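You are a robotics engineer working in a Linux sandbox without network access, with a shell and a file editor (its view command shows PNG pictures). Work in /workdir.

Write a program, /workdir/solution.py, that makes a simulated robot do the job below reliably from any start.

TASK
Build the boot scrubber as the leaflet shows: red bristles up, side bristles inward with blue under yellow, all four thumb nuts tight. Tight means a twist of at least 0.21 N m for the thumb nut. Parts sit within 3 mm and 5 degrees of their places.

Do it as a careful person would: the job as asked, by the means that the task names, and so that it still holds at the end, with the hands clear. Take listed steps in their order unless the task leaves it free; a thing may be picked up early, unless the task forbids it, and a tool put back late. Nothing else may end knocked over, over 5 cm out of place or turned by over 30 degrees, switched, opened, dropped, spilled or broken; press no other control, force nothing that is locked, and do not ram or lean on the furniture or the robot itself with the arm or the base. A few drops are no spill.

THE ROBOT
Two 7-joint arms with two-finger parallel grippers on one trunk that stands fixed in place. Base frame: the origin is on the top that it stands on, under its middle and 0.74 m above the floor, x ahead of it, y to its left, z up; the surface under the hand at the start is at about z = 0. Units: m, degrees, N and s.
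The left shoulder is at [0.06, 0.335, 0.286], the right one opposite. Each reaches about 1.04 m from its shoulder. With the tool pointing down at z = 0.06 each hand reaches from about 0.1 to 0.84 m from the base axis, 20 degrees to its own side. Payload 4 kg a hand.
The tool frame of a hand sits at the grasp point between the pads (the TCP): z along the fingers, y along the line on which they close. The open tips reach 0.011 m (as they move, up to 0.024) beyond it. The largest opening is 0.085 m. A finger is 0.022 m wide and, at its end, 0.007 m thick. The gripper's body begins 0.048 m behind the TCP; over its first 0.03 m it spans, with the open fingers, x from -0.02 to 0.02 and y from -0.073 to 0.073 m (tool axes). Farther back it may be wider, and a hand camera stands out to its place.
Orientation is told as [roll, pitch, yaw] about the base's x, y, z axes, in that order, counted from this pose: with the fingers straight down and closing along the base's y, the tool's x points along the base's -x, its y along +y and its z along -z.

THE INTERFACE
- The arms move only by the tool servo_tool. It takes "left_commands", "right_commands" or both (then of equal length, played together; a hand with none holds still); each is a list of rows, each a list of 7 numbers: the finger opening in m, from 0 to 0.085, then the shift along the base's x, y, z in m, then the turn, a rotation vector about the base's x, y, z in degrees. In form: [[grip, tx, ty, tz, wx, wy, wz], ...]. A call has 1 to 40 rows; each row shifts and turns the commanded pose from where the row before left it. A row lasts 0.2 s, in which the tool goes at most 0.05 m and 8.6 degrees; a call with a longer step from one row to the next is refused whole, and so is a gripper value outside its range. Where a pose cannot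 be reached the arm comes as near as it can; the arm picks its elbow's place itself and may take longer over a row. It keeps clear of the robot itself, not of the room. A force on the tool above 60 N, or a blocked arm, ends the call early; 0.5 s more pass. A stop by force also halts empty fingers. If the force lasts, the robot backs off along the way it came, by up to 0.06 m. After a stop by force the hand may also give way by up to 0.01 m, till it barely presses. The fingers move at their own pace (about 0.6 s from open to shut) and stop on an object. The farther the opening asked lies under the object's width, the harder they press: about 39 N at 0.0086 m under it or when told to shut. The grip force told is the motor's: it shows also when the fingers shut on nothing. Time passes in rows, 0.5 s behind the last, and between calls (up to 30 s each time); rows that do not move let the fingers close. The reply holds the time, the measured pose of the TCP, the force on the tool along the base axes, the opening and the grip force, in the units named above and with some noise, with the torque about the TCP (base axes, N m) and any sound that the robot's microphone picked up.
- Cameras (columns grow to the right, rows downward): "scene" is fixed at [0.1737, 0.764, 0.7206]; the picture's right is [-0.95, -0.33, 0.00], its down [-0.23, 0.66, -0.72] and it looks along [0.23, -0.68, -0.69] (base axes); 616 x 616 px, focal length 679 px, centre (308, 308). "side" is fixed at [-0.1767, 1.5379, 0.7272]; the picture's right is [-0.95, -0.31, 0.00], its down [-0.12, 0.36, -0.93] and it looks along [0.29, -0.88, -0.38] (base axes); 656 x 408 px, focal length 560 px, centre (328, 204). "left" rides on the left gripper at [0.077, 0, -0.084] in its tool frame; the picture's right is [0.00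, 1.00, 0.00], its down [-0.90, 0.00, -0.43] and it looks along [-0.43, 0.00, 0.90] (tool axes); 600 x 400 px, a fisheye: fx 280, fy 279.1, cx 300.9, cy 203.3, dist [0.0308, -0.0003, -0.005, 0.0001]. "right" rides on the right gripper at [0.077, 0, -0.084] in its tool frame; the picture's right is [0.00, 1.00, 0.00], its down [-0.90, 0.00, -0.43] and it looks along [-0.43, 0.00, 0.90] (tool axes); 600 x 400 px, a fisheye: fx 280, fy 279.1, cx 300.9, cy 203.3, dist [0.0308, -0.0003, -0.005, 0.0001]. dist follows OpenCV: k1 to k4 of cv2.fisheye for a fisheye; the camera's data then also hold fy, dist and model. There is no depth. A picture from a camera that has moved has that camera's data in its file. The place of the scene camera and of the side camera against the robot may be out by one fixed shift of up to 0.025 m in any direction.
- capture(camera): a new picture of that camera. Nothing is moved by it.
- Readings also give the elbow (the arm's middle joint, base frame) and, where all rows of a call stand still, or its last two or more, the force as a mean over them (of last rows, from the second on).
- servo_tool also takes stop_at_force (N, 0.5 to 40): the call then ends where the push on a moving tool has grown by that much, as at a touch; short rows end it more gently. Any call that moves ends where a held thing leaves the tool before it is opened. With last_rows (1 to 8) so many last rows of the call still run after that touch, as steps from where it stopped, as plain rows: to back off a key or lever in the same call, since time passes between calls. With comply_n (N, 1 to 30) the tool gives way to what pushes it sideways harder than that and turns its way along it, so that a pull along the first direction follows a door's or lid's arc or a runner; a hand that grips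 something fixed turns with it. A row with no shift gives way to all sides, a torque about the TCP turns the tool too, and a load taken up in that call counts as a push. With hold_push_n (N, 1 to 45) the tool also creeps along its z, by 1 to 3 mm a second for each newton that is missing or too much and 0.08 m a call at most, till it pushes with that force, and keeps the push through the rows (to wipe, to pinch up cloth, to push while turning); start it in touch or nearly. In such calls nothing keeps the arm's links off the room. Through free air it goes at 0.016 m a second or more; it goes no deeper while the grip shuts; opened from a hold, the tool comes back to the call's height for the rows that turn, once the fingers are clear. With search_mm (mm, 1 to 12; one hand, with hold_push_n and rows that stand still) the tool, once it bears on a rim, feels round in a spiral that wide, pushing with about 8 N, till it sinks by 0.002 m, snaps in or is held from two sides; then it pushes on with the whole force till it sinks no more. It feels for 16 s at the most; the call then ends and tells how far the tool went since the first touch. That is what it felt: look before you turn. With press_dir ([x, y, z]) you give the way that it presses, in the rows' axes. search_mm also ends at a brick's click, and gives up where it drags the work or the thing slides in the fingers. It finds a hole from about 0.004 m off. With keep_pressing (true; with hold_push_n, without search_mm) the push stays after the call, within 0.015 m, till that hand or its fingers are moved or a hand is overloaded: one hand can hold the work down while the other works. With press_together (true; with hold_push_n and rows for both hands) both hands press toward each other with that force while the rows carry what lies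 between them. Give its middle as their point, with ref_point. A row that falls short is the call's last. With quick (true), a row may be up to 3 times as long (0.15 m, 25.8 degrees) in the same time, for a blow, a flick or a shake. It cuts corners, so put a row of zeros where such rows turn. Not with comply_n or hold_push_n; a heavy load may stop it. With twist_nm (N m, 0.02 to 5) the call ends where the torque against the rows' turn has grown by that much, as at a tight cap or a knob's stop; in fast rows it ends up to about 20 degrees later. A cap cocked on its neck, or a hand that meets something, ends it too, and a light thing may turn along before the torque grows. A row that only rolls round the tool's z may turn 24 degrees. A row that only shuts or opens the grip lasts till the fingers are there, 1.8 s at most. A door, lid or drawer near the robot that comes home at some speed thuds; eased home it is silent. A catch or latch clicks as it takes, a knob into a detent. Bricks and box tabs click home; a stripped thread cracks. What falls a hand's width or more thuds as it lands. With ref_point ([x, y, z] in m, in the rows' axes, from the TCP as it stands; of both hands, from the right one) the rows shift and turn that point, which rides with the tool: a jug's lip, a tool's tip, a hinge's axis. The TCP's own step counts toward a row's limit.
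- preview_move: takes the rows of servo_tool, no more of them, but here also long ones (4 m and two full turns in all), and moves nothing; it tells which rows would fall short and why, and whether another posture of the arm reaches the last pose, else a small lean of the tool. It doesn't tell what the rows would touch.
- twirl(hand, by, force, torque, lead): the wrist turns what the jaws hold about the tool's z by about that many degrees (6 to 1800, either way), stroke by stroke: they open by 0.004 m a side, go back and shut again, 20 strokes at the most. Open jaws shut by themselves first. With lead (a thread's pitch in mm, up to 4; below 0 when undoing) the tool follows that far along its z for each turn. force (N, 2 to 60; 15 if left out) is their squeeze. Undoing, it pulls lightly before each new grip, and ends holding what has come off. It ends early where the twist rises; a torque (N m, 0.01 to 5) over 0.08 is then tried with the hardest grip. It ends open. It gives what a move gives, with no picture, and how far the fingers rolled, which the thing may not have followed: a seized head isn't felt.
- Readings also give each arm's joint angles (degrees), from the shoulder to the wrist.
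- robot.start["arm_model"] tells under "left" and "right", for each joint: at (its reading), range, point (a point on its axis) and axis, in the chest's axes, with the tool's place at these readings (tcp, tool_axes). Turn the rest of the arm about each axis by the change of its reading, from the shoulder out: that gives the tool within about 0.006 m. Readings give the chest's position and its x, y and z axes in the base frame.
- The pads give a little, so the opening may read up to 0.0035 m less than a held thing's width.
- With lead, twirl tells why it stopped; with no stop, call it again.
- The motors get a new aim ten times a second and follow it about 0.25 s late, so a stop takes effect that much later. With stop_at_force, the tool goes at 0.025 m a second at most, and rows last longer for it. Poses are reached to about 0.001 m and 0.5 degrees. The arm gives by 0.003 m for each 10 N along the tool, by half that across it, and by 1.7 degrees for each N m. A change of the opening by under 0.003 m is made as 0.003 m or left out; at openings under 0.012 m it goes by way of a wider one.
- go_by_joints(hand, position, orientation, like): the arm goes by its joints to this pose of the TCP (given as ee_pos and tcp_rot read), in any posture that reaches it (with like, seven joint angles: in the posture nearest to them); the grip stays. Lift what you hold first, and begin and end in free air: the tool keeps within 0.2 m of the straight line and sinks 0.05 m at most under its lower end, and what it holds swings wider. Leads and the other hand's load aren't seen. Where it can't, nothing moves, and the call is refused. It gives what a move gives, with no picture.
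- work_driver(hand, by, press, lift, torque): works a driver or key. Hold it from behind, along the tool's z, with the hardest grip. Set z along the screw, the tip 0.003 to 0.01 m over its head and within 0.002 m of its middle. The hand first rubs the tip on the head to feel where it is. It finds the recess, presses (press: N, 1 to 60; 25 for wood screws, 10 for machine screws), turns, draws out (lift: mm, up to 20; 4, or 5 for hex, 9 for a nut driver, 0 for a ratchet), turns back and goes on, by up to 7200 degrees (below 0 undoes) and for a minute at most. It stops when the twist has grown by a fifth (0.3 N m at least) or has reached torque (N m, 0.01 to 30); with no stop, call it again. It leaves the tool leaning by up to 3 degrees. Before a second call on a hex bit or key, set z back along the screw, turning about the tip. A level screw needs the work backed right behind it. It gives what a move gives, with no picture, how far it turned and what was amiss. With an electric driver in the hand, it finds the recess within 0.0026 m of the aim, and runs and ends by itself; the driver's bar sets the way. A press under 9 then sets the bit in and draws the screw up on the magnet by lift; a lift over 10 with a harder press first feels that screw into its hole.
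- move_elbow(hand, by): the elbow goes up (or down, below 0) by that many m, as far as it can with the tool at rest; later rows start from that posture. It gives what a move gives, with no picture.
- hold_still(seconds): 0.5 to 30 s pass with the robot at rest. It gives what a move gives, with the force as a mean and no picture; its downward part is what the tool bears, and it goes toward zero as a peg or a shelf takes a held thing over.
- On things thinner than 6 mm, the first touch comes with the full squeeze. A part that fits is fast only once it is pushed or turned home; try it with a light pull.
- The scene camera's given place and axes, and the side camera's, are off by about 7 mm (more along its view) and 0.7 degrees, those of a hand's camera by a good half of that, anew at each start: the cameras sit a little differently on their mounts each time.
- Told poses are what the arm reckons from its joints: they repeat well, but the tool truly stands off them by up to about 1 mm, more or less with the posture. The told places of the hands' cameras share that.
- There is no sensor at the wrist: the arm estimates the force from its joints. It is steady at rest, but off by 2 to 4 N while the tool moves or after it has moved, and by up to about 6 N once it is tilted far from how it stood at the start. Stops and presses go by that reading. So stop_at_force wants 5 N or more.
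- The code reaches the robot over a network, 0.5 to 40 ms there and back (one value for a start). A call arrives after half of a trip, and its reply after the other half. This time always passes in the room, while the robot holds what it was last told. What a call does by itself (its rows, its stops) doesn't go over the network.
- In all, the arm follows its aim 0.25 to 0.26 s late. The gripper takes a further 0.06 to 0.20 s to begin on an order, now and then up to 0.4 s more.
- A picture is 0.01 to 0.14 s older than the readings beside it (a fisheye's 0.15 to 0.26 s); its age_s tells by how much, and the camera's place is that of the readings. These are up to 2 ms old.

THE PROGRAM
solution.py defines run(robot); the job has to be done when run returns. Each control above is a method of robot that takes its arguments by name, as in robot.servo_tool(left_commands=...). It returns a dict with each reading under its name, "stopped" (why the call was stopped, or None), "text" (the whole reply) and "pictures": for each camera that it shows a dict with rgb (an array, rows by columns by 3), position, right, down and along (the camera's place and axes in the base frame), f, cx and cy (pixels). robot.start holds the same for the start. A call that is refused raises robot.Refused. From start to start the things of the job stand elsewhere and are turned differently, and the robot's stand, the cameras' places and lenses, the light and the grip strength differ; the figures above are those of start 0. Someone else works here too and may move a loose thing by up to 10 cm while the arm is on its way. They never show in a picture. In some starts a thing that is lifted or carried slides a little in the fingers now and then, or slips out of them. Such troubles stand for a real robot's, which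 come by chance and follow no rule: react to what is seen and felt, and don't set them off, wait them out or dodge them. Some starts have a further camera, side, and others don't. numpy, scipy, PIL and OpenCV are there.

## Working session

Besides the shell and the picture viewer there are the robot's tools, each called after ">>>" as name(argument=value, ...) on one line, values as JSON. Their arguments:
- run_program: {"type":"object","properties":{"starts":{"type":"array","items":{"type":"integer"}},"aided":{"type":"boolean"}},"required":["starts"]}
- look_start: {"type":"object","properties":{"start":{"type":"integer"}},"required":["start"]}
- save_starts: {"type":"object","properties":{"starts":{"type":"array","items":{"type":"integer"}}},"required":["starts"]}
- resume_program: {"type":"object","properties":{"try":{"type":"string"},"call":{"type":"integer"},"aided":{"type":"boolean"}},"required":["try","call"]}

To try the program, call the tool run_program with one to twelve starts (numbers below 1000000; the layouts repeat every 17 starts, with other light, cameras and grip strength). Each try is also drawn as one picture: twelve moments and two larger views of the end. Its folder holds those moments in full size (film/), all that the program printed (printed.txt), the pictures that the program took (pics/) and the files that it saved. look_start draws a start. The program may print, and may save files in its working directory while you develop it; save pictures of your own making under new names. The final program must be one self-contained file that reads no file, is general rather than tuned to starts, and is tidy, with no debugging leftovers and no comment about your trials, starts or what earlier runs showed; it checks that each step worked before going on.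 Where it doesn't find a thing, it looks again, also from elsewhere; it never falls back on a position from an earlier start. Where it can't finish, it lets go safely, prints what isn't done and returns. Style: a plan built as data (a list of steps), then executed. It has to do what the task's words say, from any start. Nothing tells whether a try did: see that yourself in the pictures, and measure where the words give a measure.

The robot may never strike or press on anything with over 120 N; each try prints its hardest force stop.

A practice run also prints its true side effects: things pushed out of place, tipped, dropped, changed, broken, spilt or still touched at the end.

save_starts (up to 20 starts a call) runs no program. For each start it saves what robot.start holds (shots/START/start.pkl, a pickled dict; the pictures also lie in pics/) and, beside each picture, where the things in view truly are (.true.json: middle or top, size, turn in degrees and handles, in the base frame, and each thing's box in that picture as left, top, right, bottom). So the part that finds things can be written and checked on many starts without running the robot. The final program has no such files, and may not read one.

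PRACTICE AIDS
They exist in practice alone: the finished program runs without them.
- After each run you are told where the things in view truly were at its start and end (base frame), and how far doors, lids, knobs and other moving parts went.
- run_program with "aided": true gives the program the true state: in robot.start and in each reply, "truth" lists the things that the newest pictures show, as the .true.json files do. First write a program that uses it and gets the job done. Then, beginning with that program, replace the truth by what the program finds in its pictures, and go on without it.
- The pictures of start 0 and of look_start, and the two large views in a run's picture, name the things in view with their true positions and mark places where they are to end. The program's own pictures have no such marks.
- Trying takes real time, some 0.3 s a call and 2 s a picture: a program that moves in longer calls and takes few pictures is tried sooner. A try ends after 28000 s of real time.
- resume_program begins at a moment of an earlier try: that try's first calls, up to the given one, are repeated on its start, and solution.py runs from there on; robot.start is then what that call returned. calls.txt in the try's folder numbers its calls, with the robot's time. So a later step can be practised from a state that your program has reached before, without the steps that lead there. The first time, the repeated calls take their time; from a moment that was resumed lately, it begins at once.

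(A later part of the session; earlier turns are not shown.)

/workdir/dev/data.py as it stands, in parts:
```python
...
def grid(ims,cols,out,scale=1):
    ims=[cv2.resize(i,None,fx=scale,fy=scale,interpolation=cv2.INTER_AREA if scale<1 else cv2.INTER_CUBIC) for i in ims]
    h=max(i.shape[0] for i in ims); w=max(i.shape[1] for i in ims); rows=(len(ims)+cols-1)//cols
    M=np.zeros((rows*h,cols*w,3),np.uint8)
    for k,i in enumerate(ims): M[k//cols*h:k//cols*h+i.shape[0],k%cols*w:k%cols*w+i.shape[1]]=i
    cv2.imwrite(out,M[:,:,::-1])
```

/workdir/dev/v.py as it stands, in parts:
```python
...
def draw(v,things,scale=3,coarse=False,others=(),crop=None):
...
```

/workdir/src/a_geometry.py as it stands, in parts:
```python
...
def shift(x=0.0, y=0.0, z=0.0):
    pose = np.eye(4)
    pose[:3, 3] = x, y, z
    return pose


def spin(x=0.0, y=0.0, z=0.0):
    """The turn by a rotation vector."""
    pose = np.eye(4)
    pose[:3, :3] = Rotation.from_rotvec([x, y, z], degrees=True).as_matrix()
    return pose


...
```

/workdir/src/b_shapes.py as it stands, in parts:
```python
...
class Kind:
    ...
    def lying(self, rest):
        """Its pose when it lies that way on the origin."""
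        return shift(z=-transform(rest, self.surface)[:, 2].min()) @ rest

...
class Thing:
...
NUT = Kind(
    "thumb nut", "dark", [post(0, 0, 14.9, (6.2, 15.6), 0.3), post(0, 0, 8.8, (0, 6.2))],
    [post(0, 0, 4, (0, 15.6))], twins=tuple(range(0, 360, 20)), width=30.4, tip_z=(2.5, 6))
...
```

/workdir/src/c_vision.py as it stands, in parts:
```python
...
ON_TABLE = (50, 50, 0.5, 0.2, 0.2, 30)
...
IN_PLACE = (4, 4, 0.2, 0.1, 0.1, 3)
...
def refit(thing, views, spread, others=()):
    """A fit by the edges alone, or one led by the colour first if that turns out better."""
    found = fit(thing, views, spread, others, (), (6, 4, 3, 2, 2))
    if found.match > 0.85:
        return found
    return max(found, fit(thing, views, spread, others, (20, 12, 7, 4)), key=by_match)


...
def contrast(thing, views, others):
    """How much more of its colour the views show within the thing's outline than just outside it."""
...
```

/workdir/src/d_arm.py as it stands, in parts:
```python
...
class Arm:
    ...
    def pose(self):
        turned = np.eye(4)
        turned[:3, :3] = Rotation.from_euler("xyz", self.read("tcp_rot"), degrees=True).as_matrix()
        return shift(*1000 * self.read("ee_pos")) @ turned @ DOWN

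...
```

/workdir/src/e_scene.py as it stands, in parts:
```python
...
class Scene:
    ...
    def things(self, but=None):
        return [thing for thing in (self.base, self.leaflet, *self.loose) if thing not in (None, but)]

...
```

>>> run_program(starts=[22,23,24,25,26,27,28,29], aided=true)

```text
start 22: the program ran to its end; ended at 1443 s after 1001 calls; force stops 0; side effects: none; picture: runs/013_start22/film.png
truly, at the start (base frame, m): boot scrubber base middle [0.315, 0.044, 0.071], turned -94.0 degrees; red bottom brush middle [0.424, 0.244, 0.02], turned -88.0 degrees; red bottom brush middle [0.413, -0.176, 0.02], turned -95.0 degrees; red bottom brush middle [0.504, 0.232, 0.02], turned -86.0 degrees; mud bar middle [0.5, -0.179, 0.022], turned -85.0 degrees; blue side brush middle [0.282, 0.219, 0.016], turned -93.0 degrees; yellow side brush middle [0.227, 0.3, 0.016], turned -97.0 degrees; clamp rail middle [0.272, 0.383, 0.006], turned -79.0 degrees; blue side brush middle [0.236, -0.148, 0.016], turned 90.0 degrees; yellow side brush middle [0.241, -0.246, 0.016], turned 88.0 degrees; clamp rail middle [0.243, -0.32, 0.006], turned -85.0 degrees; thumb nut middle [0.401, 0.355, 0.008], turned -91.0 degrees; thumb nut middle [0.569, 0.365, 0.008], turned -123.0 degrees; thumb nut middle [0.395, -0.321, 0.008], turned -69.0 degrees; thumb nut middle [0.483, -0.277, 0.008], turned -61.0 degrees; leaflet middle [0.627, 0.051, 0.14], turned -89.0 degrees
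truly, at the end (base frame, m): boot scrubber base middle [0.315, 0.044, 0.071], turned -94.0 degrees; red bottom brush middle [0.407, 0.038, 0.031], turned -94.0 degrees; red bottom brush middle [0.338, 0.043, 0.031], turned -94.0 degrees; red bottom brush middle [0.267, 0.048, 0.031], turned -95.0 degrees; mud bar middle [0.207, 0.053, 0.033], turned -94.0 degrees; blue side brush middle [0.32, 0.126, 0.064], turned -94.0 degrees; yellow side brush middle [0.32, 0.125, 0.096], turned -94.0 degrees; clamp rail middle [0.321, 0.136, 0.118], turned -94.0 degrees; blue side brush middle [0.308, -0.037, 0.064], turned 86.0 degrees; yellow side brush middle [0.308, -0.038, 0.096], turned 86.0 degrees; clamp rail middle [0.307, -0.049, 0.118], turned -94.0 degrees; thumb nut middle [0.25, 0.142, 0.132], turned -167.0 degrees; thumb nut middle [0.393, 0.131, 0.132], turned 176.0 degrees; thumb nut middle [0.236, -0.043, 0.132], turned -59.0 degrees; thumb nut middle [0.379, -0.054, 0.132], turned -83.0 degrees

start 23: the program ran to its end; ended at 1464 s after 957 calls; force stops 0; side effects: none; picture: runs/013_start23/film.png
truly, at the start (base frame, m): boot scrubber base middle [0.294, 0.044, 0.071], turned -97.0 degrees; red bottom brush middle [0.382, 0.275, 0.02], turned -88.0 degrees; red bottom brush middle [0.375, -0.16, 0.02], turned -90.0 degrees; red bottom brush middle [0.441, 0.266, 0.02], turned -89.0 degrees; mud bar middle [0.432, -0.168, 0.022], turned -85.0 degrees; blue side brush middle [0.215, 0.227, 0.016], turned -89.0 degrees; yellow side brush middle [0.226, 0.315, 0.016], turned -81.0 degrees; clamp rail middle [0.223, 0.424, 0.006], turned -66.0 degrees; blue side brush middle [0.242, -0.146, 0.016], turned 92.0 degrees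; yellow side brush middle [0.203, -0.239, 0.016], turned 86.0 degrees; clamp rail middle [0.231, -0.332, 0.006], turned -101.0 degrees; thumb nut middle [0.37, 0.367, 0.008], turned -67.0 degrees; thumb nut middle [0.505, 0.324, 0.008], turned -80.0 degrees; thumb nut middle [0.354, -0.262, 0.008], turned -103.0 degrees; thumb nut middle [0.414, -0.274, 0.008], turned -87.0 degrees; leaflet middle [0.572, 0.003, 0.14], turned -91.0 degrees
truly, at the end (base frame, m): boot scrubber base middle [0.294, 0.044, 0.071], turned -97.0 degrees; red bottom brush middle [0.316, 0.041, 0.031], turned -97.0 degrees; red bottom brush middle [0.386, 0.032, 0.031], turned -97.0 degrees; red bottom brush middle [0.247, 0.05, 0.031], turned -97.0 degrees; mud bar middle [0.186, 0.058, 0.033], turned -97.0 degrees; blue side brush middle [0.304, 0.126, 0.064], turned -97.0 degrees; yellow side brush middle [0.304, 0.126, 0.096], turned -97.0 degrees; clamp rail middle [0.305, 0.137, 0.118], turned -97.0 degrees; blue side brush middle [0.284, -0.038, 0.064], turned 83.0 degrees; yellow side brush middle [0.283, -0.037, 0.096], turned 83.0 degrees; clamp rail middle [0.282, -0.047, 0.118], turned -97.0 degrees; thumb nut middle [0.234, 0.146, 0.132], turned -144.0 degrees; thumb nut middle [0.377, 0.127, 0.132], turned -150.0 degrees; thumb nut middle [0.211, -0.039, 0.132], turned -87.0 degrees; thumb nut middle [0.353, -0.057, 0.132], turned -77.0 degrees

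start 24: the program ran to its end; ended at 1348 s after 918 calls; force stops 0; side effects: none; picture: runs/013_start24/film.png
truly, at the start (base frame, m): boot scrubber base middle [0.27, 0.046, 0.071], turned -83.0 degrees; red bottom brush middle [0.387, 0.251, 0.02], turned -86.0 degrees; red bottom brush middle [0.396, -0.164, 0.02], turned -91.0 degrees; red bottom brush middle [0.454, 0.264, 0.02], turned -87.0 degrees; mud bar middle [0.449, -0.18, 0.022], turned -84.0 degrees; blue side brush middle [0.234, 0.231, 0.016], turned -86.0 degrees; yellow side brush middle [0.243, 0.327, 0.016], turned -91.0 degrees; clamp rail middle [0.212, 0.42, 0.006], turned -112.0 degrees; blue side brush middle [0.23, -0.134, 0.016], turned 90.0 degrees; yellow side brush middle [0.235, -0.233, 0.016], turned 96.0 degrees; clamp rail middle [0.336, -0.338, 0.006], turned -90.0 degrees; thumb nut middle [0.381, 0.364, 0.008], turned -102.0 degrees; thumb nut middle [0.443, 0.404, 0.008], turned -115.0 degrees; thumb nut middle [0.365, -0.254, 0.008], turned -77.0 degrees; thumb nut middle [0.505, -0.239, 0.008], turned -85.0 degrees; leaflet middle [0.574, 0.045, 0.14], turned -90.0 degrees
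truly, at the end (base frame, m): boot scrubber base middle [0.27, 0.047, 0.071], turned -83.0 degrees; red bottom brush middle [0.362, 0.057, 0.031], turned -83.0 degrees; red bottom brush middle [0.223, 0.042, 0.031], turned -83.0 degrees; red bottom brush middle [0.292, 0.049, 0.031], turned -83.0 degrees; mud bar middle [0.162, 0.035, 0.033], turned -83.0 degrees; blue side brush middle [0.261, 0.129, 0.064], turned -83.0 degrees; yellow side brush middle [0.26, 0.129, 0.096], turned -83.0 degrees; clamp rail middle [0.26, 0.139, 0.118], turned -83.0 degrees; blue side brush middle [0.279, -0.035, 0.064], turned 97.0 degrees; yellow side brush middle [0.28, -0.035, 0.096], turned 97.0 degrees; clamp rail middle [0.281, -0.046, 0.118], turned -83.0 degrees; thumb nut middle [0.187, 0.131, 0.132], turned 159.0 degrees; thumb nut middle [0.33, 0.148, 0.132], turned 147.0 degrees; thumb nut middle [0.209, -0.054, 0.132], turned -62.0 degrees; thumb nut middle [0.352, -0.037, 0.132], turned -93.0 degrees

start 25: the program ran to its end; ended at 1844 s after 1286 calls; force stops 0; side effects: none; picture: runs/013_start25/film.png
truly, at the start (base frame, m): boot scrubber base middle [0.236, 0.038, 0.071], turned -85.0 degrees; red bottom brush middle [0.388, 0.239, 0.02], turned -87.0 degrees; red bottom brush middle [0.372, -0.179, 0.02], turned -98.0 degrees; red bottom brush middle [0.447, 0.25, 0.02], turned -90.0 degrees; mud bar middle [0.435, -0.112, 0.022], turned -81.0 degrees; blue side brush middle [0.246, 0.218, 0.016], turned -84.0 degrees; yellow side brush middle [0.226, 0.34, 0.016], turned -84.0 degrees; clamp rail middle [0.354, 0.421, 0.006], turned -94.0 degrees; blue side brush middle [0.201, -0.141, 0.016], turned 91.0 degrees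; yellow side brush middle [0.209, -0.239, 0.016], turned 80.0 degrees; clamp rail middle [0.222, -0.317, 0.006], turned -93.0 degrees; thumb nut middle [0.381, 0.358, 0.008], turned -72.0 degrees; thumb nut middle [0.438, 0.335, 0.008], turned -75.0 degrees; thumb nut middle [0.364, -0.286, 0.008], turned -111.0 degrees; thumb nut middle [0.459, -0.288, 0.008], turned -62.0 degrees; leaflet middle [0.572, 0.013, 0.14], turned -91.0 degrees
truly, at the end (base frame, m): boot scrubber base middle [0.236, 0.038, 0.071], turned -86.0 degrees; red bottom brush middle [0.259, 0.04, 0.031], turned -85.0 degrees; red bottom brush middle [0.329, 0.045, 0.031], turned -86.0 degrees; red bottom brush middle [0.189, 0.034, 0.031], turned -86.0 degrees; mud bar middle [0.128, 0.029, 0.033], turned -86.0 degrees; blue side brush middle [0.23, 0.12, 0.064], turned -85.0 degrees; yellow side brush middle [0.23, 0.119, 0.096], turned -85.0 degrees; clamp rail middle [0.244, -0.054, 0.118], turned -85.0 degrees; blue side brush middle [0.242, -0.044, 0.064], turned 94.0 degrees; yellow side brush middle [0.243, -0.044, 0.096], turned 94.0 degrees; clamp rail middle [0.228, 0.13, 0.118], turned 94.0 degrees; thumb nut middle [0.381, 0.358, 0.008], turned -72.0 degrees; thumb nut middle [0.315, -0.049, 0.148], turned -11.0 degrees; thumb nut middle [0.171, -0.061, 0.132], turned -84.0 degrees; thumb nut middle [0.315, -0.049, 0.132], turned -143.0 degrees

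start 26: the program ran to its end; ended at 1455 s after 961 calls; force stops 0; side effects: none; picture: runs/013_start26/film.png
truly, at the start (base frame, m): boot scrubber base middle [0.292, 0.045, 0.071], turned -87.0 degrees; red bottom brush middle [0.38, 0.245, 0.02], turned -94.0 degrees; red bottom brush middle [0.366, -0.158, 0.02], turned -78.0 degrees; red bottom brush middle [0.441, 0.247, 0.02], turned -88.0 degrees; mud bar middle [0.442, -0.177, 0.022], turned -95.0 degrees; blue side brush middle [0.205, 0.227, 0.016], turned -90.0 degrees; yellow side brush middle [0.218, 0.351, 0.016], turned -88.0 degrees; clamp rail middle [0.318, 0.429, 0.006], turned -82.0 degrees; blue side brush middle [0.221, -0.142, 0.016], turned 85.0 degrees; yellow side brush middle [0.21, -0.253, 0.016], turned 93.0 degrees; clamp rail middle [0.305, -0.343, 0.006], turned -88.0 degrees; thumb nut middle [0.355, 0.347, 0.008], turned -73.0 degrees; thumb nut middle [0.543, 0.312, 0.008], turned -74.0 degrees; thumb nut middle [0.372, -0.278, 0.008], turned -102.0 degrees; thumb nut middle [0.5, -0.282, 0.008], turned -114.0 degrees; leaflet middle [0.569, 0.024, 0.14], turned -91.0 degrees
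truly, at the end (base frame, m): boot scrubber base middle [0.292, 0.046, 0.071], turned -87.0 degrees; red bottom brush middle [0.315, 0.047, 0.031], turned 93.0 degrees; red bottom brush middle [0.385, 0.051, 0.031], turned -87.0 degrees; red bottom brush middle [0.246, 0.043, 0.031], turned -87.0 degrees; mud bar middle [0.185, 0.041, 0.033], turned -87.0 degrees; blue side brush middle [0.287, 0.127, 0.064], turned -87.0 degrees; yellow side brush middle [0.288, 0.128, 0.096], turned -87.0 degrees; clamp rail middle [0.287, 0.138, 0.118], turned -87.0 degrees; blue side brush middle [0.297, -0.036, 0.064], turned 93.0 degrees; yellow side brush middle [0.296, -0.036, 0.096], turned 93.0 degrees; clamp rail middle [0.297, -0.047, 0.118], turned -87.0 degrees; thumb nut middle [0.215, 0.135, 0.132], turned -171.0 degrees; thumb nut middle [0.359, 0.143, 0.132], turned 150.0 degrees; thumb nut middle [0.225, -0.051, 0.132], turned -93.0 degrees; thumb nut middle [0.369, -0.043, 0.132], turned -112.0 degrees

start 27: the program ran to its end; ended at 1405 s after 955 calls; force stops 0; side effects: none; picture: runs/013_start27/film.png
truly, at the start (base frame, m): boot scrubber base middle [0.327, 0.042, 0.071], turned -96.0 degrees; red bottom brush middle [0.395, 0.248, 0.02], turned -100.0 degrees; red bottom brush middle [0.435, -0.173, 0.02], turned -86.0 degrees; red bottom brush middle [0.474, 0.254, 0.02], turned -99.0 degrees; mud bar middle [0.493, -0.165, 0.022], turned -86.0 degrees; blue side brush middle [0.231, 0.233, 0.016], turned -86.0 degrees; yellow side brush middle [0.245, 0.345, 0.016], turned -86.0 degrees; clamp rail middle [0.332, 0.424, 0.006], turned -88.0 degrees; blue side brush middle [0.28, -0.134, 0.016], turned 90.0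 degrees; yellow side brush middle [0.273, -0.221, 0.016], turned 83.0 degrees; clamp rail middle [0.395, -0.325, 0.006], turned -94.0 degrees; thumb nut middle [0.422, 0.352, 0.008], turned -73.0 degrees; thumb nut middle [0.54, 0.371, 0.008], turned -76.0 degrees; thumb nut middle [0.4, -0.272, 0.008], turned -96.0 degrees; thumb nut middle [0.467, -0.257, 0.008], turned -96.0 degrees; leaflet middle [0.62, -0.038, 0.14], turned -89.0 degrees
truly, at the end (base frame, m): boot scrubber base middle [0.327, 0.043, 0.071], turned -96.0 degrees; red bottom brush middle [0.419, 0.034, 0.031], turned -96.0 degrees; red bottom brush middle [0.28, 0.048, 0.031], turned -96.0 degrees; red bottom brush middle [0.35, 0.041, 0.031], turned -96.0 degrees; mud bar middle [0.22, 0.054, 0.033], turned -96.0 degrees; blue side brush middle [0.336, 0.125, 0.064], turned -96.0 degrees; yellow side brush middle [0.334, 0.125, 0.096], turned -96.0 degrees; clamp rail middle [0.317, -0.05, 0.118], turned -96.0 degrees; blue side brush middle [0.318, -0.039, 0.064], turned 84.0 degrees; yellow side brush middle [0.318, -0.039, 0.096], turned 85.0 degrees; clamp rail middle [0.336, 0.136, 0.118], turned -96.0 degrees; thumb nut middle [0.264, 0.143, 0.132], turned -160.0 degrees; thumb nut middle [0.408, 0.128, 0.132], turned -151.0 degrees; thumb nut middle [0.246, -0.042, 0.132], turned -101.0 degrees; thumb nut middle [0.389, -0.057, 0.132], turned -114.0 degrees

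start 28: the program ran to its end; ended at 1392 s after 952 calls; force stops 0; side effects: none; picture: runs/013_start28/film.png
truly, at the start (base frame, m): boot scrubber base middle [0.303, 0.041, 0.071], turned -94.0 degrees; red bottom brush middle [0.428, 0.271, 0.02], turned -96.0 degrees; red bottom brush middle [0.44, -0.173, 0.02], turned -91.0 degrees; red bottom brush middle [0.503, 0.241, 0.02], turned -78.0 degrees; mud bar middle [0.501, -0.108, 0.022], turned -100.0 degrees; blue side brush middle [0.254, 0.236, 0.016], turned -89.0 degrees; yellow side brush middle [0.293, 0.316, 0.016], turned -84.0 degrees; clamp rail middle [0.207, 0.389, 0.006], turned -93.0 degrees; blue side brush middle [0.255, -0.138, 0.016], turned 85.0 degrees; yellow side brush middle [0.259, -0.219, 0.016], turned 87.0 degrees; clamp rail middle [0.229, -0.308, 0.006], turned -92.0 degrees; thumb nut middle [0.405, 0.393, 0.008], turned -91.0 degrees; thumb nut middle [0.514, 0.345, 0.008], turned -99.0 degrees; thumb nut middle [0.428, -0.272, 0.008], turned -57.0 degrees; thumb nut middle [0.454, -0.331, 0.008], turned -88.0 degrees; leaflet middle [0.631, 0.016, 0.14], turned -90.0 degrees
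truly, at the end (base frame, m): boot scrubber base middle [0.303, 0.041, 0.071], turned -94.0 degrees; red bottom brush middle [0.326, 0.039, 0.031], turned -94.0 degrees; red bottom brush middle [0.257, 0.044, 0.031], turned -94.0 degrees; red bottom brush middle [0.395, 0.034, 0.031], turned -94.0 degrees; mud bar middle [0.195, 0.048, 0.033], turned -94.0 degrees; blue side brush middle [0.308, 0.123, 0.064], turned -94.0 degrees; yellow side brush middle [0.309, 0.122, 0.096], turned -94.0 degrees; clamp rail middle [0.311, 0.134, 0.118], turned -94.0 degrees; blue side brush middle [0.297, -0.04, 0.064], turned 86.0 degrees; yellow side brush middle [0.296, -0.04, 0.096], turned 86.0 degrees; clamp rail middle [0.297, -0.052, 0.118], turned -94.0 degrees; thumb nut middle [0.238, 0.139, 0.132], turned -166.0 degrees; thumb nut middle [0.382, 0.129, 0.132], turned -158.0 degrees; thumb nut middle [0.224, -0.046, 0.132], turned -34.0 degrees; thumb nut middle [0.368, -0.057, 0.132], turned -84.0 degrees

start 29: the program ran to its end; ended at 1341 s after 904 calls; force stops 0; side effects: none; picture: runs/013_start29/film.png
truly, at the start (base frame, m): boot scrubber base middle [0.3, 0.041, 0.071], turned -94.0 degrees; red bottom brush middle [0.438, 0.254, 0.02], turned -91.0 degrees; red bottom brush middle [0.434, -0.157, 0.02], turned -88.0 degrees; red bottom brush middle [0.497, 0.25, 0.02], turned -90.0 degrees; mud bar middle [0.495, -0.158, 0.022], turned -101.0 degrees; blue side brush middle [0.271, 0.22, 0.016], turned -92.0 degrees; yellow side brush middle [0.293, 0.33, 0.016], turned -110.0 degrees; clamp rail middle [0.362, 0.431, 0.006], turned -94.0 degrees; blue side brush middle [0.264, -0.135, 0.016], turned 88.0 degrees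; yellow side brush middle [0.29, -0.232, 0.016], turned 97.0 degrees; clamp rail middle [0.306, -0.342, 0.006], turned -89.0 degrees; thumb nut middle [0.437, 0.368, 0.008], turned -83.0 degrees; thumb nut middle [0.592, 0.323, 0.008], turned -109.0 degrees; thumb nut middle [0.422, -0.271, 0.008], turned -90.0 degrees; thumb nut middle [0.514, -0.284, 0.008], turned -98.0 degrees; leaflet middle [0.619, 0.045, 0.14], turned -90.0 degrees
truly, at the end (base frame, m): boot scrubber base middle [0.299, 0.041, 0.071], turned -94.0 degrees; red bottom brush middle [0.322, 0.04, 0.031], turned -94.0 degrees; red bottom brush middle [0.392, 0.035, 0.031], turned 86.0 degrees; red bottom brush middle [0.252, 0.044, 0.031], turned -94.0 degrees; mud bar middle [0.191, 0.049, 0.033], turned -94.0 degrees; blue side brush middle [0.305, 0.123, 0.064], turned -94.0 degrees; yellow side brush middle [0.305, 0.123, 0.096], turned -94.0 degrees; clamp rail middle [0.305, 0.134, 0.118], turned -94.0 degrees; blue side brush middle [0.294, -0.041, 0.064], turned 86.0 degrees; yellow side brush middle [0.293, -0.041, 0.096], turned 86.0 degrees; clamp rail middle [0.292, -0.052, 0.118], turned -94.0 degrees; thumb nut middle [0.234, 0.138, 0.132], turned -167.0 degrees; thumb nut middle [0.377, 0.129, 0.132], turned 118.0 degrees; thumb nut middle [0.221, -0.047, 0.132], turned -97.0 degrees; thumb nut middle [0.365, -0.057, 0.132], turned -106.0 degrees
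```

```bash
cd /workdir; for s in 22 23 24 25 26 27 28 29; do echo "== $s"; grep -E '^[a-zA-Z]|MOVE|Traceback' runs/013_start$s/log.txt | cut -c1-330 | head -30; done
```

```text
== 22
[435 30 t262.3]     MOVE from [ 500.3 -179.3   65.2] y-85 [ 19.7  38.5   1.2 101.5  -0.6  39.9  76.5] to [206.3  51.6  79. ] y-94 l0 got [205.3  51.3  87.6] y-94 [ 66.1  31.2  -3.6 111.4   2.4  37.6  15.3] [ 153.1 -132.8  646. ] t: 262.3 | left_ee_pos: [0.4003, 0.4506, 0.2594] | left_tcp_rot: [0.2, 0.0, 179.7] | left_ft_force: [
fit the mud bar: the right arm didn't get to its goal (stopped in row 18 (right hand): the held thing left the tool; the commanded pose is now the measured one)
fit blue brush 2: the blue brush is no longer where it was
fit blue brush 2: the blue brush is no longer where it was
The boot scrubber is built.
== 23
fit blue brush 2: the blue brush is no longer where it was
The boot scrubber is built.
== 24
The boot scrubber is built.
== 25
fit rail 2: the rail is no longer where it was
[1588 43 t786.3]     MOVE from [ 458.6 -287.5   51.6] y-180 [  3.1  34.9  -3.8 114.6   4.2  30.5  -9.7] to [314.7 -49.9 187.7] y-136 l0 got [ 407.4 -204.3  112.6] y-164 [ 12.7  24.9  -9.1 117.    6.   38.3 -10.2] [ 232.9 -295.9  667.9] t: 786.3 | left_ee_pos: [0.4011, 0.4493, 0.2604] | left_tcp_rot: [0.1, 0.3, 179.9] | left_ft_f
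screw on thumb nut 2: the right arm didn't get to its goal (stopped in row 5 (right hand): the held thing left the tool; the commanded pose is now the measured one)
screw on thumb nut 2: the thumb nut doesn't run down
screw on thumb nut 2: the thumb nut doesn't run down
screw on thumb nut 2: the thumb nut doesn't go in
screw on thumb nut 2: the thumb nut doesn't go in
screw on thumb nut 2: the thumb nut doesn't go in
screw on thumb nut 2: the thumb nut doesn't go in
screw on thumb nut 2: the thumb nut doesn't run down
Stopped: it didn't work in 8 attempts.  Not done: screw on thumb nut 2; screw on thumb nut 3; screw on thumb nut 4; check that nut 4 is tight; check that nut 3 is tight; check that nut 2 is tight; check that nut 1 is tight; take the hands away
== 26
fit rail 1: something is in the fingers' way
The boot scrubber is built.
== 27
fit red brush 1, bristles up: the red brush didn't come along
The boot scrubber is built.
== 28
fit red brush 2, bristles up: the red brush is no longer where it was
The boot scrubber is built.
== 29
The boot scrubber is built.
```

```bash
cd /workdir && sed -n '14,200p' runs/013_start22/log.txt | cut -c1-250 | awk 'NR<=22 || (NR>=62 && NR<=80) || (NR>=112 && NR<=150)'
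```

```text
[189 26 t81.8] STEP fit red brush 1, bristles up
[191 27 t81.8]   move left [424. 244.  -0.] yaw 91 grasp [10.  0. 34.] lean 0/0 op 64 goal [407.  37.  10.] eff 0.8 0.6 room 7.5 4.3
[212 27 t108.9]     refit red brush v15 m 0.79 sup 1/1 d 0.3 err [ 0.1 -0.4 -0.6] tilt 0
[218 27 t113.4]     refit red brush v16 m 1.00 sup 1/1 d 0.4 err [ 0.5 -0.6 -0.6] tilt 0
[232 27 t123.2]     inhand v17 m 0.88 [-0. -0. -0.] [-0.  -0.1 -0.4] err [-0.4  0.2  0.4] tilt 1
[239 28 t127.0]     inhand v18 m 1.00 [-0.  -0.6  0.1] [ 0.2  0.2 11.1] err [ -0.9  -1.3 -11.6] tilt 0
[246 28 t130.8]     inhand v19 m 0.92 [-0. -0. -0.] [-0.  -0.1 -0.2] err [-0.6  0.  -0.5] tilt 0
[252 28 t134.6]     inhand v20 m 1.00 [-0.  -0.9  0.1] [0.2 0.1 7.8] err [-0.4 -1.3 -7.7] tilt 1
[255 28 t137.5]     OFFSET 3.0 dir 166
[261 28 t142.5]     feel hit [ 2.4 -1.   4.2] F [ 3.8 -1.2  2.4] w 40.0  
[267 28 t148.5]     feel hit [-0.8  0.8  4.7] F [-0.1 -0.1  2.2] w 0.0  
[268 28 t149.7]     press -0.3
[270 28 t150.4]     refit red brush v21 m 1.00 sup 1/1 d 1.3 err [ 0.1  0.2 -1. ] tilt 0
[270 28 t150.4]   joined red brush [1.3 0.2] err [-0.2 -1.1 -1. ] tilt 0
[270 28 t150.4] STEP fit red brush 2, bristles up
[271 28 t150.4]   move right [ 412. -177.   -0.] yaw 85 grasp [ 0.  0. 34.] lean 0/0 op 64 goal [337.  42.  11.] eff 0.6 0.3 room 18.3 4.6
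[280 29 t159.5]     refit red brush v22 m 0.88 sup 1/1 d 1.1 err [ 0.3 -1.4 -0.5] tilt 0
[285 29 t163.9]     refit red brush v23 m 1.00 sup 1/1 d 0.9 err [-0.4 -1.9 -0.6] tilt 0
[300 29 t174.2]     inhand v24 m 0.97 [-0.   0.2  0.1] [ 0.1  0.3 -0.6] err [ 0.4 -0.8  0.6] tilt 1
[308 29 t178.0]     inhand v25 m 1.00 [0.  0.2 0.1] [ 0.1  0.2 -0.5] err [ 1.2 -0.8  0.7] tilt 1
[316 29 t184.2]     feel hit [0.5 0.2 4.8] F [ 0.6 -0.2  1. ] w 40.0  
[323 29 t190.1]     feel hit [-0.1  0.1  4.6] F [-0.9 -0.5  1.6] w 0.0  
[548 39 t342.5]     inhand v44 m 0.83 [-0.  -0.2  0. ] [ 0.2 -0.1  0.4] err [ 0.  -0.7  0.1] tilt 1
[554 39 t346.3]     inhand v45 m 0.83 [-0.  -0.2  0. ] [ 0.2 -0.1  0.4] err [ 0.5 -0.6  0.8] tilt 1
[557 39 t349.2]     OFFSET 3.0 dir 29
[562 39 t353.3]     feel hit [ 0.   0.6 97.8] F [-0.1 -0.2  1.8] w 52.0  
[578 39 t363.8]     search [ -3.1  -3.4 -79.7] F [-0.4  0.8  0.6] {'stopped': None, 'the right tool went since the first touch': [-0.0028, -0.0033, -0.0797]}
[582 39 t365.6]     feel hit [-0.2  0.4  5.4] F [0.3 0.4 2.1] w 52.0  
[592 39 t373.0]     press -1.1
[594 40 t373.7]     refit blue brush v46 m 1.00 sup 1/1 d 1.1 err [ 0.2 -0.4  0.1] tilt 0
[594 40 t373.7]   joined blue brush [1.1 0.1] err [-0.3 -1.4 -0.1] tilt 0
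[594 40 t373.7] STEP fit blue brush 2
[595 40 t373.7]   move left [281. 230.  -0.] yaw 177 grasp [-15.  11.  30.] lean 8/8 op 76 goal [322. 135.  48.] eff 1.0 1.1 room 8.4 8.4
[604 40 t382.2]     refit blue brush v47 m 1.00 sup 1/1 d 0.6 err [-0.6 -0.5 -0.1] tilt 0
[611 40 t386.4]     refit blue brush v48 m 0.42 sup 0/1 d 7.4 err [29.4 -1.9 -0.1] tilt 0
fit blue brush 2: the blue brush is no longer where it was
[631 41 t400.2]     refit blue brush v51 m 0.55 sup 3/3 d 9.7 err [22.4 -1.4 -0.3] tilt 0
[631 41 t400.2]   move left [275. 223.  -0.] yaw 176 grasp [-27.  11.  30.] lean 8/8 op 76 goal [321. 136.  48.] eff 1.0 1.1 room 6.4 8.1
[639 41 t406.0]     refit blue brush v52 m 0.57 sup 1/1 d 1.1 err [21.3 -1.3 -0.3] tilt 0
[645 41 t410.5]     refit blue brush v53 m 0.34 sup 0/1 d 0.2 err [21.1 -1.4 -0.3] tilt 0
fit blue brush 2: the blue brush is no longer where it was
[898 45 t564.5]     feel hit [0.1 0.3 4.4] F [-0.7  0.   2.5] w 0.0  
[900 45 t565.7]     press -0.6
[902 45 t566.4]     refit yellow brush v71 m 1.00 sup 1/1 d 0.9 err [ 0.3 -0.2 -0.1] tilt 0
[902 45 t566.4]   joined yellow brush [0.9 0. ] err [-0.2  0.6 -0.2] tilt 0
[902 45 t566.4] STEP fit rail 1
[903 46 t566.4]   move right [ 241. -320.    0.] yaw 4 grasp [-9.  0. 28.] lean 22/22 op 52 goal [307. -49. 112.] eff 2.2 2.6 room 20.0 5.1
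[911 46 t573.8]     refit rail v72 m 0.87 sup 1/1 d 1.1 err [-0.7 -0.1  0.3] tilt 0
[916 46 t578.2]     refit rail v73 m 0.99 sup 1/1 d 0.6 err [-0.3 -0.6  0.4] tilt 0
[929 46 t587.9]     inhand v74 m 1.00 [0.1 0.1 0.3] [-0.3  0.   0.5] err [ 0.6 -0.8  0.6] tilt 0
[934 46 t591.7]     inhand v75 m 1.00 [0.1 0.2 0.2] [-0.3  0.   0.5] err [ 1.2 -0.3  0.4] tilt 1
[935 46 t592.7]     OFFSET 2.0 dir 89
[942 46 t597.0]     feel hit [ 0.6 -1.3 32.1] F [ 1.1 -1.6 -0.2] w 28.1  
[954 46 t600.7]     search [  0.   -1.1 -27.3] F [ 0.3 -0.6  1.1] {'stopped': 'stopped in row 2 (right hand): it sank and bears again, or is held from two sides; the commanded pose is now the measured one', 'the right tool went since the first touch'
[964 46 t606.6]     feel hit [-0.5 -0.3  4.1] F [0.1 0.7 1. ] w 0.0  
[966 46 t607.8]     press -0.9
[969 46 t608.5]     refit rail v76 m 0.99 sup 1/1 d 0.8 err [ 0.8 -0.5  0.1] tilt 0
[969 46 t608.5]   joined rail [0.8 0.1] err [ 0.2  0.1 -0. ] tilt 0
[969 46 t608.5] STEP fit rail 2
[969 46 t608.5]   move left [271. 383.  -0.] yaw 11 grasp [-6.  0. 28.] lean 15/15 op 52 goal [321. 137. 112.] eff 1.5 1.8 room 20.0 5.1
[977 47 t616.3]     refit rail v77 m 0.99 sup 1/1 d 0.7 err [-0.5 -0.2 -0.1] tilt 0
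[983 47 t620.7]     refit rail v78 m 0.99 sup 1/1 d 0.3 err [-0.2 -0.2 -0.1] tilt 0
[991 47 t626.5]     elbow left
[996 47 t631.3]     inhand v79 m 0.99 [-0.  -0.1 -0.1] [0.1 0.1 0.2] err [ 0.1 -0.7 -0.2] tilt 0
[1002 47 t635.0]     inhand v80 m 1.00 [-0.  -0.2 -0. ] [0.3 0.1 0.3] err [ 0.5 -0.4  0.2] tilt 0
[1005 47 t638.0]     OFFSET 1.2 dir 239
[1017 47 t642.5]     feel hit [0.5 0.2 4.2] F [0.3 0.  1.6] w 28.1  
[1029 47 t648.6]     feel hit [-0.9  0.1  4.7] F [-0.2 -0.4  3.3] w 0.0  
[1033 47 t649.9]     press -0.3
[1035 47 t650.6]     refit rail v81 m 0.97 sup 1/1 d 0.7 err [-0.4 -0.1 -0.2] tilt 0
[1035 47 t650.6]   joined rail [0.7 0.1] err [-0.4  0.6 -0.2] tilt 0
[1035 47 t650.6] STEP screw on thumb nut 1
[1035 47 t650.6]   move right [ 393. -322.    0.] yaw 0 grasp [ 0.  0. 26.] lean 0/0 op 54 goal [235. -44. 132.] eff 0.0 0.0 room 20.0 11.1
[1043 47 t657.6]     refit thumb nut v82 m 0.76 sup 1/1 d 0.5 err [-1.1 -1.  -0.2] tilt 0
[1051 47 t662.0]     refit thumb nut v83 m 0.86 sup 1/1 d 0.7 err [-1.5 -1.6 -0.2] tilt 0
[1071 47 t672.3]     inhand v84 m 0.85 [-0.  0.  0.] [ 0.1  0.1 -0.4] err [ 0.6 -1.2  0. ] tilt 1
[1080 48 t676.1]     inhand v85 m 0.82 [-0.   0.1  0. ] [-0.   0.  -0.2] err [-0.2 -1.  -0.1] tilt 1
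[1093 48 t680.6]     feel hit [ 0.4 -0.8  3.2] F [0.8 0.3 1.3] w 30.4  
[1466 48 t790.6]     roll z 148.9 sw 87 T [-0.23, 0.31, -0.22] [ 1.4  1.1 -0.3] stopped in row 11 (right hand): the torque grew by the amount asked; the command
[1471 48 t795.1]   twist
```

```bash
cd /workdir && for s in 22 23 24 25 26 27 28 29; do tail -1 runs/013_start$s/log.txt; done; sed -n '/STEP screw on thumb nut 1/,$p' runs/013_start22/log.txt | cut -c1-220 | grep -E 'STEP|roll|twi|press' | head -40; cat runs/013_start22/printed.txt | head
```

```text
[3181 52 t1443.4] END
[3428 57 t1464.4] END
[3092 42 t1347.8] END
[5377 113 t1844.2] END
[3584 93 t1455.2] END
[3282 44 t1404.9] END
[3219 43 t1391.7] END
[3103 43 t1340.8] END
[1035 47 t650.6] STEP screw on thumb nut 1
[1466 48 t790.6]     roll z 148.9 sw 87 T [-0.23, 0.31, -0.22] [ 1.4  1.1 -0.3] stopped in row 11 (right hand): the torque grew by the amount asked; the command
[1471 48 t795.1]   twist
[1507 48 t799.1]     twirl 1.0 2 the twist at the wrist rose to the torque asked for [([0.236, -0.044, 0.132], -57.0)]
[1517 48 t818.2]     press -1.1
[1517 48 t818.2] STEP screw on thumb nut 2
[1899 49 t959.7]     roll z 149.0 sw 71 T [0.39, -0.15, -0.42] [-0.4 -1.3  0.8] stopped in row 12 (right hand): the torque grew by the amount asked; the command
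[1905 49 t964.5]   twist
[1947 49 t967.6]     twirl 1.0 2 the twist at the wrist rose to the torque asked for [([0.379, -0.054, 0.132], -83.0)]
[1960 49 t987.2]     press -1.2
[1960 49 t987.2] STEP screw on thumb nut 3
[2421 50 t1137.4]     roll z 150.5 sw 91 T [-0.34, -0.08, -0.16] [-3.1  2.2  3.1] stopped in row 11 (left hand): the torque grew by the amount asked; the commande
[2431 50 t1142.4]   twist
[2478 50 t1146.3]     twirl 1.0 2 the twist at the wrist rose to the torque asked for [([0.25, 0.142, 0.132], -166.0)]
[2492 50 t1165.4]     press -1.1
[2492 50 t1165.4] STEP screw on thumb nut 4
[2871 51 t1306.2]     roll z 148.6 sw 86 T [0.29, 0.13, -0.36] [-2.7  0.9  0.4] stopped in row 11 (left hand): the torque grew by the amount asked; the commande
[2879 51 t1310.9]   twist
[2928 51 t1314.8]     twirl 1.0 2 the twist at the wrist rose to the torque asked for [([0.393, 0.131, 0.132], -179.0)]
[2942 51 t1333.6]     press -1.0
[2942 51 t1333.6] STEP check that nut 4 is tight
[2953 51 t1341.2]   twist
[2999 51 t1345.2]     twirl 1.0 2 the twist at the wrist rose to the torque asked for [([0.393, 0.131, 0.132], 176.0)]
[3001 51 t1359.2] STEP check that nut 3 is tight
[3009 51 t1364.4]   twist
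[3051 51 t1368.4]     twirl 1.0 2 the twist at the wrist rose to the torque asked for [([0.25, 0.142, 0.132], -167.0)]
[3053 51 t1382.2] STEP check that nut 2 is tight
[3071 52 t1395.3]   twist
[3120 52 t1399.4]     twirl 1.0 2 the twist at the wrist rose to the torque asked for [([0.379, -0.054, 0.132], -83.0)]
[3123 52 t1413.3] STEP check that nut 1 is tight
[3132 52 t1419.6]   twist
[3172 52 t1423.6]     twirl 1.0 2 the twist at the wrist rose to the torque asked for [([0.236, -0.043, 0.132], -59.0)]
[3174 52 t1437.0] STEP take the hands away
```

```bash
cd /workdir && sed -n '/STEP screw on thumb nut 2/,$p' runs/013_start25/log.txt | cut -c1-240 | grep -v 'inhand\|OFFSET' | head -42
```

```text
[1566 42 t769.1] STEP screw on thumb nut 2
[1566 43 t769.1]   move right [ 459. -288.    0.] yaw 0 grasp [ 0.  0. 26.] lean 0/0 op 54 goal [315. -50. 132.] eff 0.1 0.1 room 20.0 11.1
[1572 43 t774.6]     refit thumb nut v77 m 0.90 sup 1/1 d 0.6 err [ 0.1  0.1 -0.1] tilt 0
[1577 43 t779.0]     refit thumb nut v78 m 0.82 sup 1/1 d 0.1 err [ 0.   0.1 -0.1] tilt 0
[1588 43 t786.3]     MOVE from [ 458.6 -287.5   51.6] y-180 [  3.1  34.9  -3.8 114.6   4.2  30.5  -9.7] to [314.7 -49.9 187.7] y-136 l0 got [ 407.4 -204.3  112.6] y-164 [ 12.7  24.9  -9.1 117.    6.   38.3 -10.2] [ 232.9 -295.9  667.9] t: 7
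screw on thumb nut 2: the right arm didn't get to its goal (stopped in row 5 (right hand): the held thing left the tool; the commanded pose is now the measured one)
[1612 44 t802.0]   recognise thumb nut  v79-81 ['[ 493. -230.   -0.] y0 l0 m0.68']
[1612 44 t802.0]   move right [ 493. -230.   -0.] yaw 0 grasp [ 3.  0. 27.] lean 8/8 op 54 goal [315. -50. 132.] eff 1.3 0.8 room 9.4 11.0
[1620 44 t807.1]     refit thumb nut v82 m 0.65 sup 1/1 d 1.8 err [ 0.9  1.3 -0.6] tilt 180
[1627 44 t811.5]     refit thumb nut v83 m 0.74 sup 1/1 d 2.4 err [ 0.2 -0.9 -0.6] tilt 180
[1659 45 t829.1]     feel hit [ 1.1  0.6 12.1] F [-2.6 -0.7  2.7] w 30.7  
[1686 45 t834.9]     search [ -2.   -2.3 -16.9] F [-0.1  1.2  4. ] {'stopped': 'stopped in row 2 (right hand): it sank and bears again, or is held from two sides; the commanded pose is now the measured one', 'the right tool went since the f
[1696 45 t842.1]     elbow right
screw on thumb nut 2: the thumb nut doesn't run down
[1892 45 t910.8]     elbow right
[1911 46 t926.6]     refit thumb nut v89 m 0.43 sup 1/3 d 3.6 err [-0.3  1.3 -1.7] tilt 180
[1913 47 t926.6]   recognise thumb nut  v87-89 []
[1918 52 t926.6]   recognise thumb nut T v87-89 []
[1918 52 t926.6]   move left [438. 334.   0.] yaw -0 grasp [ 0.  0. 26.] lean 0/0 op 54 goal [315. -50. 132.] eff 0.0 0.0 room 20.0 11.1
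[1932 52 t941.0]     refit thumb nut v90 m 0.74 sup 1/1 d 0.5 err [ 0.2 -0.5 -0.2] tilt 0
[1938 53 t945.4]     refit thumb nut v91 m 0.70 sup 1/1 d 0.2 err [ 0.2 -0.7 -0.2] tilt 0
[1976 53 t963.9]     feel hit [ 0.  -0.3 11.5] F [-0.5 -0.3  1.6] w 29.5  
[2035 53 t972.4]     search [-2.7  2.   0.1] F [1.9 0.1 0.2] {'stopped': 'stopped in row 2 (left hand): it sank and bears again, or is held from two sides; the commanded pose is now the measured one', 'the left tool went since the first tou
[2063 53 t982.8]     feel hit [ 0.7 -1.  11.3] F [0.2 0.  0. ] w 29.5  
[2137 53 t990.3]     search [ 0.8 -3.4  0.2] F [-0.6 -0.3 -0.1] {'stopped': 'stopped in row 2 (left hand): it sank and bears again, or is held from two sides; the commanded pose is now the measured one', 'the left tool went since the first 
[2160 53 t998.8]     feel hit [ 0.3 -0.2 12.5] F [0.5 0.7 1.5] w 29.5  
[2217 53 t1007.9]     search [-1.5  2.1 -1. ] F [ 1.5  0.4 -0.7] {'stopped': 'stopped in row 2 (left hand): it sank and bears again, or is held from two sides; the commanded pose is now the measured one', 'the left tool went since the first
[2227 54 t1014.6]     elbow left
[2228 54 t1015.7]     elbow left
screw on thumb nut 2: the thumb nut doesn't run down
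[2890 54 t1184.9]     elbow left
[2892 54 t1187.4]     elbow left
[2913 54 t1200.7]     elbow left
[2915 54 t1201.7]     elbow left
[2920 57 t1203.6]   recognise thumb nut  v98-100 []
[2928 65 t1203.6]   recognise thumb nut T v98-100 []
[2928 65 t1203.6]   move left [316. -49. 140.] yaw 121 grasp [ 3.  0. 27.] lean 8/8 op 54 goal [315. -50. 132.] eff 0.9 0.8 room 20.0 11.1
[2948 65 t1218.2]     refit thumb nut v101 m 0.71 sup 1/1 d 0.3 err [-0.4 -0.5 -0.3] tilt 0
[2955 65 t1222.6]     refit thumb nut v102 m 0.86 sup 1/1 d 0.6 err [-0.4  0.1 -0.3] tilt 0
[2996 65 t1238.6]     feel hit [ 0.  -0.1 11.3] F [-0.2  0.2  0.4] w 30.5  
[3075 65 t1247.8]     search [-3.5  2.   0.2] F [ 1.4  0.2 -1.7] {'stopped': 'stopped in row 2 (left hand): it sank and bears again, or is held from two sides; the commanded pose is now the measured one', 'the left tool went since the first
[3114 66 t1259.9]     feel hit [ 0.  -0.3 11.1] F [0.9 0.4 0.9] w 30.5  
```

```bash
cd /workdir && cp -r src src_v1 && cat > dev/s1.py <<'EOF'
from dev.w import *
ims=[]
run='013_start25'
V=[lv(run,n) for n in (79,80,81)]
sc=V[0].scene; others=sc.things()
t=[t for t in V[0].truth if t.kind is NUT and t.t['tilt']>90][0]; print(t.t)
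for name,rest in (('up',spin()),('down',spin(y=180))):
    g=Thing(NUT,shift(*t.pose[:2,3])@NUT.lying(rest))
    f=refit(g,V,ON_TABLE,others); print(name,f.match,f.support,f.pose[:3,3],contrast(f,V,others))
    for n in (82,83):
        v=lv(run,n); print('   ',n,refit(f,[v],IN_PLACE,others).match)
    ims+=[draw(v,[f],4,others=others,crop=(80,80)) for v in V+[lv(run,82),lv(run,83)]]
grid(ims,5,'dev/a.png')
EOF
python3 -m dev.s1; grep -h '' runs/013_start22/log.txt | sed -n '/STEP fit the mud bar/,/STEP fit blue brush 1/p' | cut -c1-200 | tail -18
```

```text
{'name': 'thumb nut', 'centre': [0.493, -0.23, 0.008], 'size': [0.031, 0.031, 0.016], 'yaw': -117.0, 'tilt': 180, 'foot_top_z': [0.0, 0.016]}
up 0.6834532374100719 3 [ 492.94 -230.15   -0.42] 0.9735476345285378
    82 0.6666666666666666
    83 0.7
down 0.8930232558139535 3 [ 493.08 -230.54   15.9 ] 0.9851906790043664
    82 0.88
    83 0.8947368421052632
[411 30 t248.1]     refit mud bar v32 m 0.80 sup 1/1 d 0.5 err [-0.7 -1.   0.2] tilt 0
[418 30 t252.3]     refit mud bar v33 m 0.95 sup 1/1 d 0.2 err [-0.6 -1.   0.2] tilt 0
[435 30 t262.3]     MOVE from [ 500.3 -179.3   65.2] y-85 [ 19.7  38.5   1.2 101.5  -0.6  39.9  76.5] to [206.3  51.6  79. ] y-94 l0 got [205.3  51.3  87.6] y-94 [ 66.1  31.2  -3.6 111.4   2.4  37.6  
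fit the mud bar: the right arm didn't get to its goal (stopped in row 18 (right hand): the held thing left the tool; the commanded pose is now the measured one)
[459 32 t277.7]   recognise mud bar  v34-36 []
[465 38 t277.7]   recognise mud bar T v34-36 ['[200.  58.  22.] y86 l1 m0.81']
[465 38 t277.7]   move right [200.  58.  22.] yaw 86 grasp [-12.   0.  39.] lean 0/0 op 30 goal [207.  50.  11.] eff 0.3 0.2 room 17.6 6.2
[478 38 t290.6]     refit mud bar v37 m 0.84 sup 1/1 d 1.1 err [ 1.5 -1.4  1.8] tilt 0
[485 38 t295.0]     refit mud bar v38 m 0.89 sup 1/1 d 0.5 err [ 1.  -1.2  1.9] tilt 0
[496 38 t302.9]     inhand v39 m 0.93 [-0.1 -0.1 -0. ] [0.2 0.1 0.3] err [ 0.8 -0.7  1.9] tilt 0
[504 39 t306.7]     inhand v40 m 0.98 [-0.   0.3 -0. ] [0.2 0.1 0.2] err [ 1.3 -1.1  1.7] tilt 0
[508 39 t309.6]     OFFSET 3.0 dir 95
[514 39 t313.6]     feel hit [ 0.1 -0.5 13.5] F [ 0.2 -1.1  0.3] w 6.0  
[518 39 t316.4]     search [ 0.2 -1.4 -7.3] F [ 0.3 -1.2  1.1] {'stopped': 'stopped in row 2 (right hand): it sank and bears again, or is held from two sides; the commanded pose is now the measured on
[524 39 t323.1]     press -0.8
[526 39 t323.9]     refit mud bar v41 m 0.80 sup 1/1 d 0.4 err [ 0.5 -1.6 -0.1] tilt 0
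[526 39 t323.9]   joined mud bar [0.4 0.3] err [ 0.1 -1.7 -0.1] tilt 0
[526 39 t323.9] STEP fit blue brush 1
```

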